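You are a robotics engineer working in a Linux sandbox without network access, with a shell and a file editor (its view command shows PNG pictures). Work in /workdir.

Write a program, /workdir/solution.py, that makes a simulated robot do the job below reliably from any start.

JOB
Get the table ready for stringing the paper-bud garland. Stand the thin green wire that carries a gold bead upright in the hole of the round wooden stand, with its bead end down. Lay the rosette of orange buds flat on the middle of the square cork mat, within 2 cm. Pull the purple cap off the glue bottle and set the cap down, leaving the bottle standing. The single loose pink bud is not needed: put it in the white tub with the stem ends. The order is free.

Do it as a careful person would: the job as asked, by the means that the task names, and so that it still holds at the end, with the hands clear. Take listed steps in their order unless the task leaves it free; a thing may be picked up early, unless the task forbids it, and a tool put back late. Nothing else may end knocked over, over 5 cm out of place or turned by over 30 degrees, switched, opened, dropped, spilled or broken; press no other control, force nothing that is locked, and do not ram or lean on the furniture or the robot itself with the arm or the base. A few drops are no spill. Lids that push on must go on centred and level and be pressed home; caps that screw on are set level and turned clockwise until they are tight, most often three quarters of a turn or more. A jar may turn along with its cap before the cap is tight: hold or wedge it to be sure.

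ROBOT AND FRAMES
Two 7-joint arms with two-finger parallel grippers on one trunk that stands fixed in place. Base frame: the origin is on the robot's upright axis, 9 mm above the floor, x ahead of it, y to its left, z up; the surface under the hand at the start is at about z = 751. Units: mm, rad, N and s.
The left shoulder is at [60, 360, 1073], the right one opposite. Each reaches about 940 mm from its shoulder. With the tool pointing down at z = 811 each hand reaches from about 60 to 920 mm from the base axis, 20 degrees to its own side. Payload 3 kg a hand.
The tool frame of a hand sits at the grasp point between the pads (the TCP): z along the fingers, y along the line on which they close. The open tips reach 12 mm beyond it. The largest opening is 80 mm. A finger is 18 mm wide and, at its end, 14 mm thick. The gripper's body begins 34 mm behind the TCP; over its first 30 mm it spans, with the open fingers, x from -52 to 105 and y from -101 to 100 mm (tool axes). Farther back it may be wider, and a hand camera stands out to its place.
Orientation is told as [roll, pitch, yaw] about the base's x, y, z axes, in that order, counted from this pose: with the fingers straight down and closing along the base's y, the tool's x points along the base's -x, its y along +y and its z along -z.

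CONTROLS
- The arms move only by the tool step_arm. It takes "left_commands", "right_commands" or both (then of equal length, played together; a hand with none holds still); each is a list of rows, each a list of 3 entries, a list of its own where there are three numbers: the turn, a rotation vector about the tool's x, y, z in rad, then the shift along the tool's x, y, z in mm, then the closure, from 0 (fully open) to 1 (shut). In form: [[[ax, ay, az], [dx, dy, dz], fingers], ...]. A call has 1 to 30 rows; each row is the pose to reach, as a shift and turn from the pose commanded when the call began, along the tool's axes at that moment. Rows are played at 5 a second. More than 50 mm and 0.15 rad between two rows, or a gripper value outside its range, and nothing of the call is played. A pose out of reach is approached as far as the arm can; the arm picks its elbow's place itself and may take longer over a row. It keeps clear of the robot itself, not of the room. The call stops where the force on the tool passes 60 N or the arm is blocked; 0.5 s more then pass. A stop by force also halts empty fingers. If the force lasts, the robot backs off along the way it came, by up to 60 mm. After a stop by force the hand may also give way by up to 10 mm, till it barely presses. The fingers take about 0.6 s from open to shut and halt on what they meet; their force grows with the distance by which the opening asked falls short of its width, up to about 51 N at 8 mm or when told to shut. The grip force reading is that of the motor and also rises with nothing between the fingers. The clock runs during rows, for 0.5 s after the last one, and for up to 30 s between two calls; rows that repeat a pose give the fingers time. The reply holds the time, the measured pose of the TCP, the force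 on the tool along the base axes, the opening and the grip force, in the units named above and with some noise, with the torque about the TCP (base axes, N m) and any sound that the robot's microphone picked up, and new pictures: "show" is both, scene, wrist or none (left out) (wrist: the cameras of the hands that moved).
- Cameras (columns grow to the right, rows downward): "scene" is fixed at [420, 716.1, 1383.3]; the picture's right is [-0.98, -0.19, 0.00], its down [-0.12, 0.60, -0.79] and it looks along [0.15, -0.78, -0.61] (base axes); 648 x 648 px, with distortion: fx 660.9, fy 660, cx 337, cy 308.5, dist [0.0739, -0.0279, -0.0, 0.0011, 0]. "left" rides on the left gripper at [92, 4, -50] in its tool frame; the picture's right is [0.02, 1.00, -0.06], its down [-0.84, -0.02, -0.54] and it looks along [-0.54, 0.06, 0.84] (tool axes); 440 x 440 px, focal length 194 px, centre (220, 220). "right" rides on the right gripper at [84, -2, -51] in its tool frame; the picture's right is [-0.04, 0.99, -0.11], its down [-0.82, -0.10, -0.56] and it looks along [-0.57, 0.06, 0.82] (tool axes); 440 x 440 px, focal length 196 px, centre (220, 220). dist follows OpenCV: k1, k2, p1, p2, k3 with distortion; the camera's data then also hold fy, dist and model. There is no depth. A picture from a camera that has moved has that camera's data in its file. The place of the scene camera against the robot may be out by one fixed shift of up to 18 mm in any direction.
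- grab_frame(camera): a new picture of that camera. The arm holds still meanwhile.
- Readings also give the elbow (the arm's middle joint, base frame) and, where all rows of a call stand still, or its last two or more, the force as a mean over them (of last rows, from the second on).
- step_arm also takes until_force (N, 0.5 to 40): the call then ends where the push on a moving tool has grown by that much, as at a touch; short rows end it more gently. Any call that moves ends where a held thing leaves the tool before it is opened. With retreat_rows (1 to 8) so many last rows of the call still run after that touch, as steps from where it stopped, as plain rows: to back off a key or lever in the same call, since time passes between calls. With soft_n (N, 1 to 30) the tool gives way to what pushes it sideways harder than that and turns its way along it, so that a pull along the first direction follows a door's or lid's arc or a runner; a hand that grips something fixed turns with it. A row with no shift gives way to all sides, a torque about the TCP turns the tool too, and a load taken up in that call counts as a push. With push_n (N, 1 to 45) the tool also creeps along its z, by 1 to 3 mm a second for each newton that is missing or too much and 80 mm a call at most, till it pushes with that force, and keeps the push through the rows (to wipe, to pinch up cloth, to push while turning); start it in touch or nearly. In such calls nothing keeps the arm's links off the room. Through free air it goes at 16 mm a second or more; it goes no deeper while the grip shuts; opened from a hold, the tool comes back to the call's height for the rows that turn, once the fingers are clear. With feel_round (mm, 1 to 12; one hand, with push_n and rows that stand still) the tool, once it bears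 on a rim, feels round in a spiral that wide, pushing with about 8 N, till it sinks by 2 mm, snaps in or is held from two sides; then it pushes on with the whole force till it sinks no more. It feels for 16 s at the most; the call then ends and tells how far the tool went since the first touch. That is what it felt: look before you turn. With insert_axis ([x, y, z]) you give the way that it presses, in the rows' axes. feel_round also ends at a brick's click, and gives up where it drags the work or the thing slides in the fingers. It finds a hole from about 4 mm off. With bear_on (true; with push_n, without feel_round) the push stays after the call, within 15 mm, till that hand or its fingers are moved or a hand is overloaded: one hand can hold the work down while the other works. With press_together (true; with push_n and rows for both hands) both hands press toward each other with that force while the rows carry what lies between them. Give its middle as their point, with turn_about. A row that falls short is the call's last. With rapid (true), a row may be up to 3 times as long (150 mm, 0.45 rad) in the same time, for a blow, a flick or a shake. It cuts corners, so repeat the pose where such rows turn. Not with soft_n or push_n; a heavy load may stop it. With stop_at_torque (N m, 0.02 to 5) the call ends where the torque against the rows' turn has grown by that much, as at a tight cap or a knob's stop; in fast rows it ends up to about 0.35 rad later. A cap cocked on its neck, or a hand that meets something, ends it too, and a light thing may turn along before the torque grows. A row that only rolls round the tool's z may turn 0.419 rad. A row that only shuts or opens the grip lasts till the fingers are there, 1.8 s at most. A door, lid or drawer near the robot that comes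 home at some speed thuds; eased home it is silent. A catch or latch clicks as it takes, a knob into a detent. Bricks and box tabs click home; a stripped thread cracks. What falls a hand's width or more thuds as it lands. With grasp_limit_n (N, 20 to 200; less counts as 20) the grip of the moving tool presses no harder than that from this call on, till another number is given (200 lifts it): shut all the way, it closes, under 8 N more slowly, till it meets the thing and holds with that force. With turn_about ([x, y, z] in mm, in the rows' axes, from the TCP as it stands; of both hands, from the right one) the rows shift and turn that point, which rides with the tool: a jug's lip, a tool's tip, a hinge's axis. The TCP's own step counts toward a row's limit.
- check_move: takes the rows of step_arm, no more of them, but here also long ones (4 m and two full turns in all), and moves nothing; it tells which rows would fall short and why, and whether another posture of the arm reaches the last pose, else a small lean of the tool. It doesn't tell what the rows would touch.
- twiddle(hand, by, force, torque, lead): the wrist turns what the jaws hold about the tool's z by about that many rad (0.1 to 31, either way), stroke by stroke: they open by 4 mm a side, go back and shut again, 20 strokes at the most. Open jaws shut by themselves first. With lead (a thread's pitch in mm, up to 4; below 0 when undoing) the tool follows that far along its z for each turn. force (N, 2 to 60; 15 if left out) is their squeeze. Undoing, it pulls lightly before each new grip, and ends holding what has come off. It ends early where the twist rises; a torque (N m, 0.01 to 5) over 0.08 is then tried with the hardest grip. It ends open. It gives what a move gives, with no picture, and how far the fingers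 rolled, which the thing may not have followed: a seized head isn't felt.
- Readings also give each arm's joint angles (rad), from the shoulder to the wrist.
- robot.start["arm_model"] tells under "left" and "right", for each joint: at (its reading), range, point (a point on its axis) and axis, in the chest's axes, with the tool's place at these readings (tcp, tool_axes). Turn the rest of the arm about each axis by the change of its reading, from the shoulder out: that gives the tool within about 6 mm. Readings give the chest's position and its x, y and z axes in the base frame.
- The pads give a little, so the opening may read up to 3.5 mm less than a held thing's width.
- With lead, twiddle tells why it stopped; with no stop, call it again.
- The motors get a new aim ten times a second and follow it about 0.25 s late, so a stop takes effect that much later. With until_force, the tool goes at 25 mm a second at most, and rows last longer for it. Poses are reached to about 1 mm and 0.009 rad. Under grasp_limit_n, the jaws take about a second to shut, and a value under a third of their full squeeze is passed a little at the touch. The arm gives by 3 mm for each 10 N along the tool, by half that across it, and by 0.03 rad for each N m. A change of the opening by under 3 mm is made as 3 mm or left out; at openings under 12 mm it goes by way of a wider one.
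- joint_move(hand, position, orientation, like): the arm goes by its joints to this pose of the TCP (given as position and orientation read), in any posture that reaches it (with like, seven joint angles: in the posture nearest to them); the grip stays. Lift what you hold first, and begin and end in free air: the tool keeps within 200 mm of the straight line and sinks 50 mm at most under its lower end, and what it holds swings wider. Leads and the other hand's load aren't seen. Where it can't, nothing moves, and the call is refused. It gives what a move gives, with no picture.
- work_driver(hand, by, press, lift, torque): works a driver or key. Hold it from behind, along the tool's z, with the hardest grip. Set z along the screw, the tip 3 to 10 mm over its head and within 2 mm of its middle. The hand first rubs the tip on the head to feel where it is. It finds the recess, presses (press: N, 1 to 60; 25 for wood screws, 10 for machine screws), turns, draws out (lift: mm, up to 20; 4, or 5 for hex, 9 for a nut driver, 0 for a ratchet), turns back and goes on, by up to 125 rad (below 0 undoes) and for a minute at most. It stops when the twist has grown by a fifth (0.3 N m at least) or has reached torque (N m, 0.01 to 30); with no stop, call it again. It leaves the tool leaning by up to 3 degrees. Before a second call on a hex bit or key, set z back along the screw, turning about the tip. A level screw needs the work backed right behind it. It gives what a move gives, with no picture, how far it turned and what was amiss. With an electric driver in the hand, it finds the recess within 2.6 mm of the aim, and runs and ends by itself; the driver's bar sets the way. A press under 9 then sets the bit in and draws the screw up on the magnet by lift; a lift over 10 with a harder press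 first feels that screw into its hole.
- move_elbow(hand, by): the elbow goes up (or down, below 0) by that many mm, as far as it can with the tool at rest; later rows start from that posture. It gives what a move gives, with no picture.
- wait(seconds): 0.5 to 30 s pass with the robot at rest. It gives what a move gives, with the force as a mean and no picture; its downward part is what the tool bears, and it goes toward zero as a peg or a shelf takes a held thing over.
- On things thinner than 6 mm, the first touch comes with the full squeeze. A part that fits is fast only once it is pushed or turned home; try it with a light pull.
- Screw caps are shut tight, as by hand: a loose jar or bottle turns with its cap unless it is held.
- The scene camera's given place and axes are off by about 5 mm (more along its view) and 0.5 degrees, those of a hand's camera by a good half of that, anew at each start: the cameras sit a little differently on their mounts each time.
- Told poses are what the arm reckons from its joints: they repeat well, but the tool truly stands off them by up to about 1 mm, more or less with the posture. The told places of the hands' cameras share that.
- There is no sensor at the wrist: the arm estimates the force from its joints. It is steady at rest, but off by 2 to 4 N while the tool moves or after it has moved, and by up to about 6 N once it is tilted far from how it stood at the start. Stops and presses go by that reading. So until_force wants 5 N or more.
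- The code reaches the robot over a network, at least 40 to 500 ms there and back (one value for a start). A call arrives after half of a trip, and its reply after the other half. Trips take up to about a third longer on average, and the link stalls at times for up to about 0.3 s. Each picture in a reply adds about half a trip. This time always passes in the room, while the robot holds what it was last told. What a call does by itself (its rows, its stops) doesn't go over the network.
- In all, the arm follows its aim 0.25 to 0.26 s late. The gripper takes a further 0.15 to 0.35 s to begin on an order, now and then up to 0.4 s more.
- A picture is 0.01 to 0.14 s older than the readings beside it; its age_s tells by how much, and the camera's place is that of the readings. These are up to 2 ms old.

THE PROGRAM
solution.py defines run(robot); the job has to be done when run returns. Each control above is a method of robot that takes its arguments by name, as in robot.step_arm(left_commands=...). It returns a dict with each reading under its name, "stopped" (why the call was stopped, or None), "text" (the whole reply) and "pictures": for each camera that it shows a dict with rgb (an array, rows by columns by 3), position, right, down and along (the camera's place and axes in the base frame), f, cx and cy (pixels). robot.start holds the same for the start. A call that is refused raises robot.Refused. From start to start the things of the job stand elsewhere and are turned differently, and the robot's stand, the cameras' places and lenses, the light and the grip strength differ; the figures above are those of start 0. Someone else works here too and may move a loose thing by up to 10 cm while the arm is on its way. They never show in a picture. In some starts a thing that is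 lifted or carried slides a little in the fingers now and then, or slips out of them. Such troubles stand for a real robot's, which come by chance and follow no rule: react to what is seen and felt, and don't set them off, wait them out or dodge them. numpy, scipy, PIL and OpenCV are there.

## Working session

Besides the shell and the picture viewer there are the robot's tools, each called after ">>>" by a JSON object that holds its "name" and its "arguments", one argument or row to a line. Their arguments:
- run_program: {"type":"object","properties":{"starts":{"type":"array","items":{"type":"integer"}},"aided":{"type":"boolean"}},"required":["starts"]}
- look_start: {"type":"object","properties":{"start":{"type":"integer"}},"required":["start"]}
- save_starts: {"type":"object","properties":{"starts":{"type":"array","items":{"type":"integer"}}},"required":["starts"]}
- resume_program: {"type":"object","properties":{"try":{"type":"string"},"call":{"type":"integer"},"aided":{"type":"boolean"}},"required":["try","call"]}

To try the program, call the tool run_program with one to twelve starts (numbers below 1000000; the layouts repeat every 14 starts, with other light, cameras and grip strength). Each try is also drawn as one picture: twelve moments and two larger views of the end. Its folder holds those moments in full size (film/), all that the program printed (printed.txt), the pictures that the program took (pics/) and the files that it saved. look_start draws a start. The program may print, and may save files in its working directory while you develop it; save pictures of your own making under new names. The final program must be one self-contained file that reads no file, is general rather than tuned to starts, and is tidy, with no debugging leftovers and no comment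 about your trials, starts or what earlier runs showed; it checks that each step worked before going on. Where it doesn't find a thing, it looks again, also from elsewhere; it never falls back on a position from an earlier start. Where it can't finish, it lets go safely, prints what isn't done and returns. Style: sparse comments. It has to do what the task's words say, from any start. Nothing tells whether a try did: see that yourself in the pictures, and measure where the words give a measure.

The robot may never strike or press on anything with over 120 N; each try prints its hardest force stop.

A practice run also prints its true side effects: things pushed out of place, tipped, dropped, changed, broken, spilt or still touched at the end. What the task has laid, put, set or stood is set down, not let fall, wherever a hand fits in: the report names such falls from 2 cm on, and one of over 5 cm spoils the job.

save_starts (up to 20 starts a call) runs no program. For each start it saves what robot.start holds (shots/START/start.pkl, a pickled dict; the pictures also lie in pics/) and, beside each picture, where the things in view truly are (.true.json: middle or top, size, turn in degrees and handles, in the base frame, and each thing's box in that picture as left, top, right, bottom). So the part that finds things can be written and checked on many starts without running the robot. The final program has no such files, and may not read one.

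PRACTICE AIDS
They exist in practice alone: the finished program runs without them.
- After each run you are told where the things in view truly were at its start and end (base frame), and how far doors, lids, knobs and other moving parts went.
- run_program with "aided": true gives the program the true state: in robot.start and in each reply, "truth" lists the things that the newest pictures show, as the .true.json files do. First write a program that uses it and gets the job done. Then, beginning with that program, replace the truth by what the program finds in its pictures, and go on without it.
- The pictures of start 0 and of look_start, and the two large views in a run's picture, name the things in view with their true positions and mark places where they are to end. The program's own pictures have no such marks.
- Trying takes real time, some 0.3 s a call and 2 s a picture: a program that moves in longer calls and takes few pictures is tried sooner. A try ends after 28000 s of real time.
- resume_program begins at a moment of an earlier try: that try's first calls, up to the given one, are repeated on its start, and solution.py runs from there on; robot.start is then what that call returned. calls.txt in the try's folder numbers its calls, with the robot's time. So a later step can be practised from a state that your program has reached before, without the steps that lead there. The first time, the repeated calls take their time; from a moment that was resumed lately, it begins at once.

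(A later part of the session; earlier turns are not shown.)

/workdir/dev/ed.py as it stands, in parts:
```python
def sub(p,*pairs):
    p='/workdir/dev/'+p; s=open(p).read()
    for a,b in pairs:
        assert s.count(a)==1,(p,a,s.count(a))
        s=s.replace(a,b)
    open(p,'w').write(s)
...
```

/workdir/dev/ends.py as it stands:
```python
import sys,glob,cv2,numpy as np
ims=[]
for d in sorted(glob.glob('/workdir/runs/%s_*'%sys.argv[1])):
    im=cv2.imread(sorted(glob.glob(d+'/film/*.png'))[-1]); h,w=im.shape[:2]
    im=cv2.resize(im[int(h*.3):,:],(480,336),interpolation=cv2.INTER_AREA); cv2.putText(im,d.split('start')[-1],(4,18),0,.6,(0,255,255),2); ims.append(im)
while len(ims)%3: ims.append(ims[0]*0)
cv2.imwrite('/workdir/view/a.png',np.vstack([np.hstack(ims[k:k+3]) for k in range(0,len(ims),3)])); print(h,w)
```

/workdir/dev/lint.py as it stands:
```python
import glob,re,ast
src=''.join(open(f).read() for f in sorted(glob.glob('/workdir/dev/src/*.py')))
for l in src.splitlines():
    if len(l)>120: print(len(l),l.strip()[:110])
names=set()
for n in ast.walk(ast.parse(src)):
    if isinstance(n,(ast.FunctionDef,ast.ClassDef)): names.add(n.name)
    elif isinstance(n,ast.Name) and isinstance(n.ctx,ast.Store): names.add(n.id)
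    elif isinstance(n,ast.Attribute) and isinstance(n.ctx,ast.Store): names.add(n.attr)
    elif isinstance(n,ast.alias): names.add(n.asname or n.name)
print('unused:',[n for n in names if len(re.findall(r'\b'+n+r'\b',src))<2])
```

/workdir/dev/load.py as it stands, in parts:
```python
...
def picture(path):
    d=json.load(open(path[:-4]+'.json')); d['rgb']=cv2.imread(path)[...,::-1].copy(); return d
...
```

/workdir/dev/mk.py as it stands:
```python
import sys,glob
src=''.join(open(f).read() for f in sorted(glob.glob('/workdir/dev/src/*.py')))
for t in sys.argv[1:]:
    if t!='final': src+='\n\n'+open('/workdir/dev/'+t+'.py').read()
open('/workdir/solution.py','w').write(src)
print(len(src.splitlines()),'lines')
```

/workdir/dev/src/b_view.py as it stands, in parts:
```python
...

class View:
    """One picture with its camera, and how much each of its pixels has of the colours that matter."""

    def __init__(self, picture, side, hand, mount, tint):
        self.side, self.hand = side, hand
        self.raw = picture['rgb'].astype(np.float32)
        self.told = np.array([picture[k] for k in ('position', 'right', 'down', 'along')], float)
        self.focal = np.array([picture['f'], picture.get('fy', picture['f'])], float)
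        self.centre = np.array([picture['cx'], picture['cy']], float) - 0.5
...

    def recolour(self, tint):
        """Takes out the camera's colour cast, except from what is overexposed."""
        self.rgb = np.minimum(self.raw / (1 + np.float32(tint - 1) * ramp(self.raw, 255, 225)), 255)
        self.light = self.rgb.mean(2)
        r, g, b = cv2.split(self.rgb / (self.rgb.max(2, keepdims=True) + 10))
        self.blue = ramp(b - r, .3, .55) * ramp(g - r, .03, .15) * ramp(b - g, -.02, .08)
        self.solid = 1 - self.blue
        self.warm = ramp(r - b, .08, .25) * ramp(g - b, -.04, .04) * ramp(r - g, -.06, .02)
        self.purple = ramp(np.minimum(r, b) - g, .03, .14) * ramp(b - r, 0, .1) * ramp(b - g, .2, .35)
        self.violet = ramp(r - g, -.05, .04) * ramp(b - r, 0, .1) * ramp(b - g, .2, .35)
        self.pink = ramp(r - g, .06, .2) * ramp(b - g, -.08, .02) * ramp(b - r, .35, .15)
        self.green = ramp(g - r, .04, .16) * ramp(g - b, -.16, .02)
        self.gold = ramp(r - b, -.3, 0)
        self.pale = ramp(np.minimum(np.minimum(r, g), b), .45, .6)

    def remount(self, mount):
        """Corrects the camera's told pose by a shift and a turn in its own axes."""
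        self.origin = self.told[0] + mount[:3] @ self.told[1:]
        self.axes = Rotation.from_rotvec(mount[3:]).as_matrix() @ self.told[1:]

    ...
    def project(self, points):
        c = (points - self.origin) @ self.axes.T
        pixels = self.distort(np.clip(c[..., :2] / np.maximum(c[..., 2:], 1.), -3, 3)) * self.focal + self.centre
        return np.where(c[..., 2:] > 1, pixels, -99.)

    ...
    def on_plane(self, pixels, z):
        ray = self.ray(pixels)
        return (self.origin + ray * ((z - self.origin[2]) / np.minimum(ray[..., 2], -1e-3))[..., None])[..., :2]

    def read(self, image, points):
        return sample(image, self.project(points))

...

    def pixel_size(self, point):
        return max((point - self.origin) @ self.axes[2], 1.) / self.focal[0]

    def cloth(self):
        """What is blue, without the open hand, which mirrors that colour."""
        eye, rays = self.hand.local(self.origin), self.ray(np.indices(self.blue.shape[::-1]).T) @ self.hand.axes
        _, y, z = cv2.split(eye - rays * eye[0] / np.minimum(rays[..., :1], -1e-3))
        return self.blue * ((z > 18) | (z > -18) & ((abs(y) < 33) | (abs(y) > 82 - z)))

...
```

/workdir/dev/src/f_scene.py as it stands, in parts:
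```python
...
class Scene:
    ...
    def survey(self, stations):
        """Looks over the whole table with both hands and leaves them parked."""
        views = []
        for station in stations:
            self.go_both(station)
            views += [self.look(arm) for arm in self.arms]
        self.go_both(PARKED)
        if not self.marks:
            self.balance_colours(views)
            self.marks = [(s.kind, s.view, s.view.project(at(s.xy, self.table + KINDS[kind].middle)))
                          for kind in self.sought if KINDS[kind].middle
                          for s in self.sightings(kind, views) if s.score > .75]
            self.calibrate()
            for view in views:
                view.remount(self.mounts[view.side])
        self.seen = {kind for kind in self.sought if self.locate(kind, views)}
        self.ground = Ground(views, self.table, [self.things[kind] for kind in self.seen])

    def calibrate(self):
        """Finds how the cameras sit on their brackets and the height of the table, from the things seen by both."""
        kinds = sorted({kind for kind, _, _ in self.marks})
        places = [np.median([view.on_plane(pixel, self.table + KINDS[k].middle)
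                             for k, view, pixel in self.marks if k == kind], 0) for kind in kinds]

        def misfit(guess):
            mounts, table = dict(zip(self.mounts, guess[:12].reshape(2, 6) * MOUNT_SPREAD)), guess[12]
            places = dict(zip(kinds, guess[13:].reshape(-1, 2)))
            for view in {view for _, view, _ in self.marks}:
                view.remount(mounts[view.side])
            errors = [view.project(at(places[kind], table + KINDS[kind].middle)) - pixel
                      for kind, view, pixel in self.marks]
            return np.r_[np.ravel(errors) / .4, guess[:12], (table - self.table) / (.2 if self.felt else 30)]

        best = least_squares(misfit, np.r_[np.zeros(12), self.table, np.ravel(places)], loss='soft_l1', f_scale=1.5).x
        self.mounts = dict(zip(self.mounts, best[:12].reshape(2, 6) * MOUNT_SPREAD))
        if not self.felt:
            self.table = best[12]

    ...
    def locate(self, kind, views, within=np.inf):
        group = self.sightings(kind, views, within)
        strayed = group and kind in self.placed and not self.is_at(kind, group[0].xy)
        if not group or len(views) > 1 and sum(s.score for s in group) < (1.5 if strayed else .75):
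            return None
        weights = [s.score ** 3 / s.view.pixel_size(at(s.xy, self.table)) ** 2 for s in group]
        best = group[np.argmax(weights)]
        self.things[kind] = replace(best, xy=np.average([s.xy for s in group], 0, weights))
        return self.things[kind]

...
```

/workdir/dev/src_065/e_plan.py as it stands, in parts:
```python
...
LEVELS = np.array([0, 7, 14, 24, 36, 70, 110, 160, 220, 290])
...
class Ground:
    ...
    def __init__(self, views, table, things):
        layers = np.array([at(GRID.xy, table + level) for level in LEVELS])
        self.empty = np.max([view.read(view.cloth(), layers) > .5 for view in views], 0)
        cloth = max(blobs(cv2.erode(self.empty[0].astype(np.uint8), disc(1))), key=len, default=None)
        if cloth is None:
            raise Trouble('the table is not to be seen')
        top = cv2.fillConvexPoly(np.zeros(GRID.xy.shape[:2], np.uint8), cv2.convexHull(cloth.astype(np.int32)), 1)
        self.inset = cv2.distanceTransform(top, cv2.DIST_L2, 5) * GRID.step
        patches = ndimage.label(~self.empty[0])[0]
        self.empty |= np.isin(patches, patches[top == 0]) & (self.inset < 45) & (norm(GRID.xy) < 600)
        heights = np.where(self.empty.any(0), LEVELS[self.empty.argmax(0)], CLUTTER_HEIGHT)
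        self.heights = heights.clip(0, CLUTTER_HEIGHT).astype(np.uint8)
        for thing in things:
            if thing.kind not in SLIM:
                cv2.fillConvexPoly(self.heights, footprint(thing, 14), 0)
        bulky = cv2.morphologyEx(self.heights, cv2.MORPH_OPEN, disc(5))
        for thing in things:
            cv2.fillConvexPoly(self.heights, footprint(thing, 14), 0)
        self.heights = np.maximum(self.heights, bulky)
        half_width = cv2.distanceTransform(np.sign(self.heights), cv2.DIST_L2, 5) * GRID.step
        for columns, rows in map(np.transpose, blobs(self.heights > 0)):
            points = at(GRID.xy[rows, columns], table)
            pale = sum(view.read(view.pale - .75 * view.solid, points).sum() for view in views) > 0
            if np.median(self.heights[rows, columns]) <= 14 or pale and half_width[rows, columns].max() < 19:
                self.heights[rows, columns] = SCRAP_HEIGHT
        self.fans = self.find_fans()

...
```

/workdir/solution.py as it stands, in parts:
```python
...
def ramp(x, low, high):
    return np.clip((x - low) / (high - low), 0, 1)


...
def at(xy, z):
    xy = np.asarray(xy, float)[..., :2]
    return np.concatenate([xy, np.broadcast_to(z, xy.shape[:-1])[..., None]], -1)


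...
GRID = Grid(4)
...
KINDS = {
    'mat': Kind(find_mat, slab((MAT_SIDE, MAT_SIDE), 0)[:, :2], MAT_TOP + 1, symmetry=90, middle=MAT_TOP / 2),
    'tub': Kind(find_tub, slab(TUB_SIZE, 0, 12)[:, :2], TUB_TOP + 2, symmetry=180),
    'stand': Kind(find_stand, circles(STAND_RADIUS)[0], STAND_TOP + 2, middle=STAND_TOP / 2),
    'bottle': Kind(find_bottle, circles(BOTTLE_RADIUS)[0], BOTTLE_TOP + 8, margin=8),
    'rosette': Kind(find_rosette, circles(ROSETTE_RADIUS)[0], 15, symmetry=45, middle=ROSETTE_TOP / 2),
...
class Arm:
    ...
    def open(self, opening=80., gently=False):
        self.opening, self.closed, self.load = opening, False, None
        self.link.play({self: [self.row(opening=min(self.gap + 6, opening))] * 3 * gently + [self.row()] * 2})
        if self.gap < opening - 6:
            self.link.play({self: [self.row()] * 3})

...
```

```bash
cd /workdir/dev && cp ../solution.py final_068.py && rm -rf src_068 && cp -r src src_068 && grep -n "\.view\b\|view=" src/*.py && python - <<'EOF'
from ed import *
s=open('src/b_view.py').read()
a=s.index('class View:'); b=s.index('    def remount(self, mount):'); c=s.index('    def read(self, image, points):'); d=s.index('    def pixel_size(self, point):'); e=s.index('    def cloth(self):')
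recolour=s[s.index('    def recolour(self, tint):'):b].replace("self.rgb = np.minimum(self.raw / (1 + np.float32(tint - 1) * ramp(self.raw, 255, 225)), 255)","raw = self.raw.astype(np.float32)\n        self.rgb = np.minimum(raw / (1 + np.float32(tint - 1) * ramp(raw, 255, 225)), 255)")
new=s[:a]+'''class Camera:
    """A hand's camera, as it stood for one picture."""

    def __init__(self, picture, side, mount):
        self.picture, self.side = picture, side
        self.told = np.array([picture[k] for k in ('position', 'right', 'down', 'along')], float)
        self.focal = np.array([picture['f'], picture.get('fy', picture['f'])], float)
        self.centre = np.array([picture['cx'], picture['cy']], float) - 0.5
        self.dist = np.array(picture.get('dist', np.zeros(5)), float)
        self.remount(mount)

'''+s[b:c]+s[d:e]+'''
class View(Camera):
    """A picture, and how much each of its pixels has of the colours that matter."""

    def __init__(self, picture, side, hand, mount, tint):
        super().__init__(picture, side, mount)
        self.hand, self.raw = hand, picture['rgb']
        self.recolour(tint)

'''+recolour+s[c:d]+s[e:]
open('src/b_view.py','w').write(new)
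sub('src/e_plan.py',("""        layers = np.array([at(GRID.xy, table + level) for level in LEVELS])
        self.empty = np.max([view.read(view.cloth(), layers) > .5 for view in views], 0)
""","""        self.empty = np.zeros((len(LEVELS), *GRID.xy.shape[:2]), bool)
        for view in views:
            blue = view.cloth()
            self.empty |= [view.read(blue, at(GRID.xy, table + level)) > .5 for level in LEVELS]
"""))
sub('src/f_scene.py',("""            self.marks = [(s.kind, s.view, s.view.project(at(s.xy, self.table + KINDS[kind].middle)))
""","""            cameras = {view: Camera(view.picture, view.side, self.mounts[view.side]) for view in views}
            self.marks = [(s.kind, cameras[s.view], s.view.project(at(s.xy, self.table + KINDS[kind].middle)))
"""),("""np.median([view.on_plane(pixel, self.table + KINDS[k].middle)
                             for k, view, pixel in self.marks""","""np.median([camera.on_plane(pixel, self.table + KINDS[k].middle)
                             for k, camera, pixel in self.marks"""),
("""            for view in {view for _, view, _ in self.marks}:
                view.remount(mounts[view.side])
            errors = [view.project(at(places[kind], table + KINDS[kind].middle)) - pixel
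                      for kind, view, pixel in self.marks]""","""            for camera in {camera for _, camera, _ in self.marks}:
                camera.remount(mounts[camera.side])
            errors = [camera.project(at(places[kind], table + KINDS[kind].middle)) - pixel
                      for kind, camera, pixel in self.marks]"""),
("xy=np.average([s.xy for s in group], 0, weights))","xy=np.average([s.xy for s in group], 0, weights), view=None)"))
EOF
cd .. && python dev/mem3.py 068_start212; python dev/mem3.py 068_start212 t
```

```text
src/f_scene.py:48:            self.marks = [(s.kind, s.view, s.view.project(at(s.xy, self.table + KINDS[kind].middle)))
src/f_scene.py:99:        found = [replace(s, view=view) for view in views for s in KINDS[kind].finder(view, self.table, self.things)
src/f_scene.py:102:        groups = [list({s.view: s for s in found if s.agrees(lead)}.values()) for lead in found if lead.score > .45]
src/f_scene.py:113:        weights = [s.score ** 3 / s.view.pixel_size(at(s.xy, self.table)) ** 2 for s in group]
start (94, 95)
survey (194, 213) 0 6.7s
survey (198, 221) 0 4.0s
survey (199, 221) 0 3.9s
{'view': 0, 'sightings tub': 0, 'sightings mat': 0, 'sightings stand': 0, 'sightings rosette': 0, 'sightings bud': 0, 'sightings wire': 0, 'sightings bottle': 0, 'ground': 0}
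769.1302453949105 {'tub': [728.17, 119.18], 'mat': [672.71, -59.72], 'stand': [912.41, -38.73], 'bottle': [717.17, -254.69], 'rosette': [372.86, -15.11], 'bud': [605.98, 358.21], 'wire': [506.46, 50.33]} 545176 1438629 [Thing(kind='fan', xy=array([ 972., -396.]), yaw=0.0, base=0.0, score=1.0, fallen=False)]
start (94, 95)
survey (194, 213) 6 15.6s
survey (199, 222) 6 9.5s
survey (199, 222) 6 9.7s
{'view': 15, 'sightings tub': 9, 'sightings mat': 9, 'sightings stand': 9, 'sightings rosette': 9, 'sightings bud': 1, 'sightings wire': 4, 'sightings bottle': 1, 'ground': 26}
769.1302453949105 {'tub': [728.17, 119.18], 'mat': [672.71, -59.72], 'stand': [912.41, -38.73], 'bottle': [717.17, -254.69], 'rosette': [372.86, -15.11], 'bud': [605.98, 358.21], 'wire': [506.46, 50.33]} 545176 1438629 [Thing(kind='fan', xy=array([ 972., -396.]), yaw=0.0, base=0.0, score=1.0, fallen=False)]
```

```bash
cd /workdir && python dev/mk.py final && python dev/lint.py; sed -n '/^class Camera/,/def cloth/p' solution.py; python dev/ends.py 068
```

```text
2057 lines
unused: ['__getitem__']
class Camera:
    """A hand's camera, as it stood for one picture."""

    def __init__(self, picture, side, mount):
        self.picture, self.side = picture, side
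        self.told = np.array([picture[k] for k in ('position', 'right', 'down', 'along')], float)
        self.focal = np.array([picture['f'], picture.get('fy', picture['f'])], float)
        self.centre = np.array([picture['cx'], picture['cy']], float) - 0.5
        self.dist = np.array(picture.get('dist', np.zeros(5)), float)
        self.remount(mount)

    def remount(self, mount):
        """Corrects the camera's told pose by a shift and a turn in its own axes."""
        self.origin = self.told[0] + mount[:3] @ self.told[1:]
        self.axes = Rotation.from_rotvec(mount[3:]).as_matrix() @ self.told[1:]

    def distort(self, n):
        if not self.dist.any():
            return n
        k1, k2, p1, p2, k3 = self.dist
        x, y = n[..., 0], n[..., 1]
        r = np.minimum(x * x + y * y, 1.)
        tangent = np.stack([2 * p1 * x * y + p2 * (r + 2 * x * x), p1 * (r + 2 * y * y) + 2 * p2 * x * y], -1)
        return n * (1 + r * (k1 + r * (k2 + r * k3)))[..., None] + tangent

    def project(self, points):
        c = (points - self.origin) @ self.axes.T
        pixels = self.distort(np.clip(c[..., :2] / np.maximum(c[..., 2:], 1.), -3, 3)) * self.focal + self.centre
        return np.where(c[..., 2:] > 1, pixels, -99.)

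    def ray(self, pixels):
        n = goal = (np.asarray(pixels, float) - self.centre) / self.focal
        for _ in range(4 * self.dist.any()):
            n = n + goal - self.distort(n)
        return unit(at(n, 1.) @ self.axes)

    def on_plane(self, pixels, z):
        ray = self.ray(pixels)
        return (self.origin + ray * ((z - self.origin[2]) / np.minimum(ray[..., 2], -1e-3))[..., None])[..., :2]

    def pixel_size(self, point):
        return max((point - self.origin) @ self.axes[2], 1.) / self.focal[0]


class View(Camera):
    """A picture, and how much each of its pixels has of the colours that matter."""

    def __init__(self, picture, side, hand, mount, tint):
        super().__init__(picture, side, mount)
        self.hand, self.raw = hand, picture['rgb']
        self.recolour(tint)

    def recolour(self, tint):
        """Takes out the camera's colour cast, except from what is overexposed."""
        raw = self.raw.astype(np.float32)
        self.rgb = np.minimum(raw / (1 + np.float32(tint - 1) * ramp(raw, 255, 225)), 255)
        self.light = self.rgb.mean(2)
        r, g, b = cv2.split(self.rgb / (self.rgb.max(2, keepdims=True) + 10))
        self.blue = ramp(b - r, .3, .55) * ramp(g - r, .03, .15) * ramp(b - g, -.02, .08)
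        self.solid = 1 - self.blue
        self.warm = ramp(r - b, .08, .25) * ramp(g - b, -.04, .04) * ramp(r - g, -.06, .02)
        self.purple = ramp(np.minimum(r, b) - g, .03, .14) * ramp(b - r, 0, .1) * ramp(b - g, .2, .35)
        self.violet = ramp(r - g, -.05, .04) * ramp(b - r, 0, .1) * ramp(b - g, .2, .35)
        self.pink = ramp(r - g, .06, .2) * ramp(b - g, -.08, .02) * ramp(b - r, .35, .15)
        self.green = ramp(g - r, .04, .16) * ramp(g - b, -.16, .02)
        self.gold = ramp(r - b, -.3, 0)
        self.pale = ramp(np.minimum(np.minimum(r, g), b), .45, .6)

    def read(self, image, points):
        return sample(image, self.project(points))

    def framed(self, pixels):
        return ((pixels > 0) & (pixels < np.array(self.light.shape[::-1]) - 1)).all(-1)

    def cloth(self):
400 640
```

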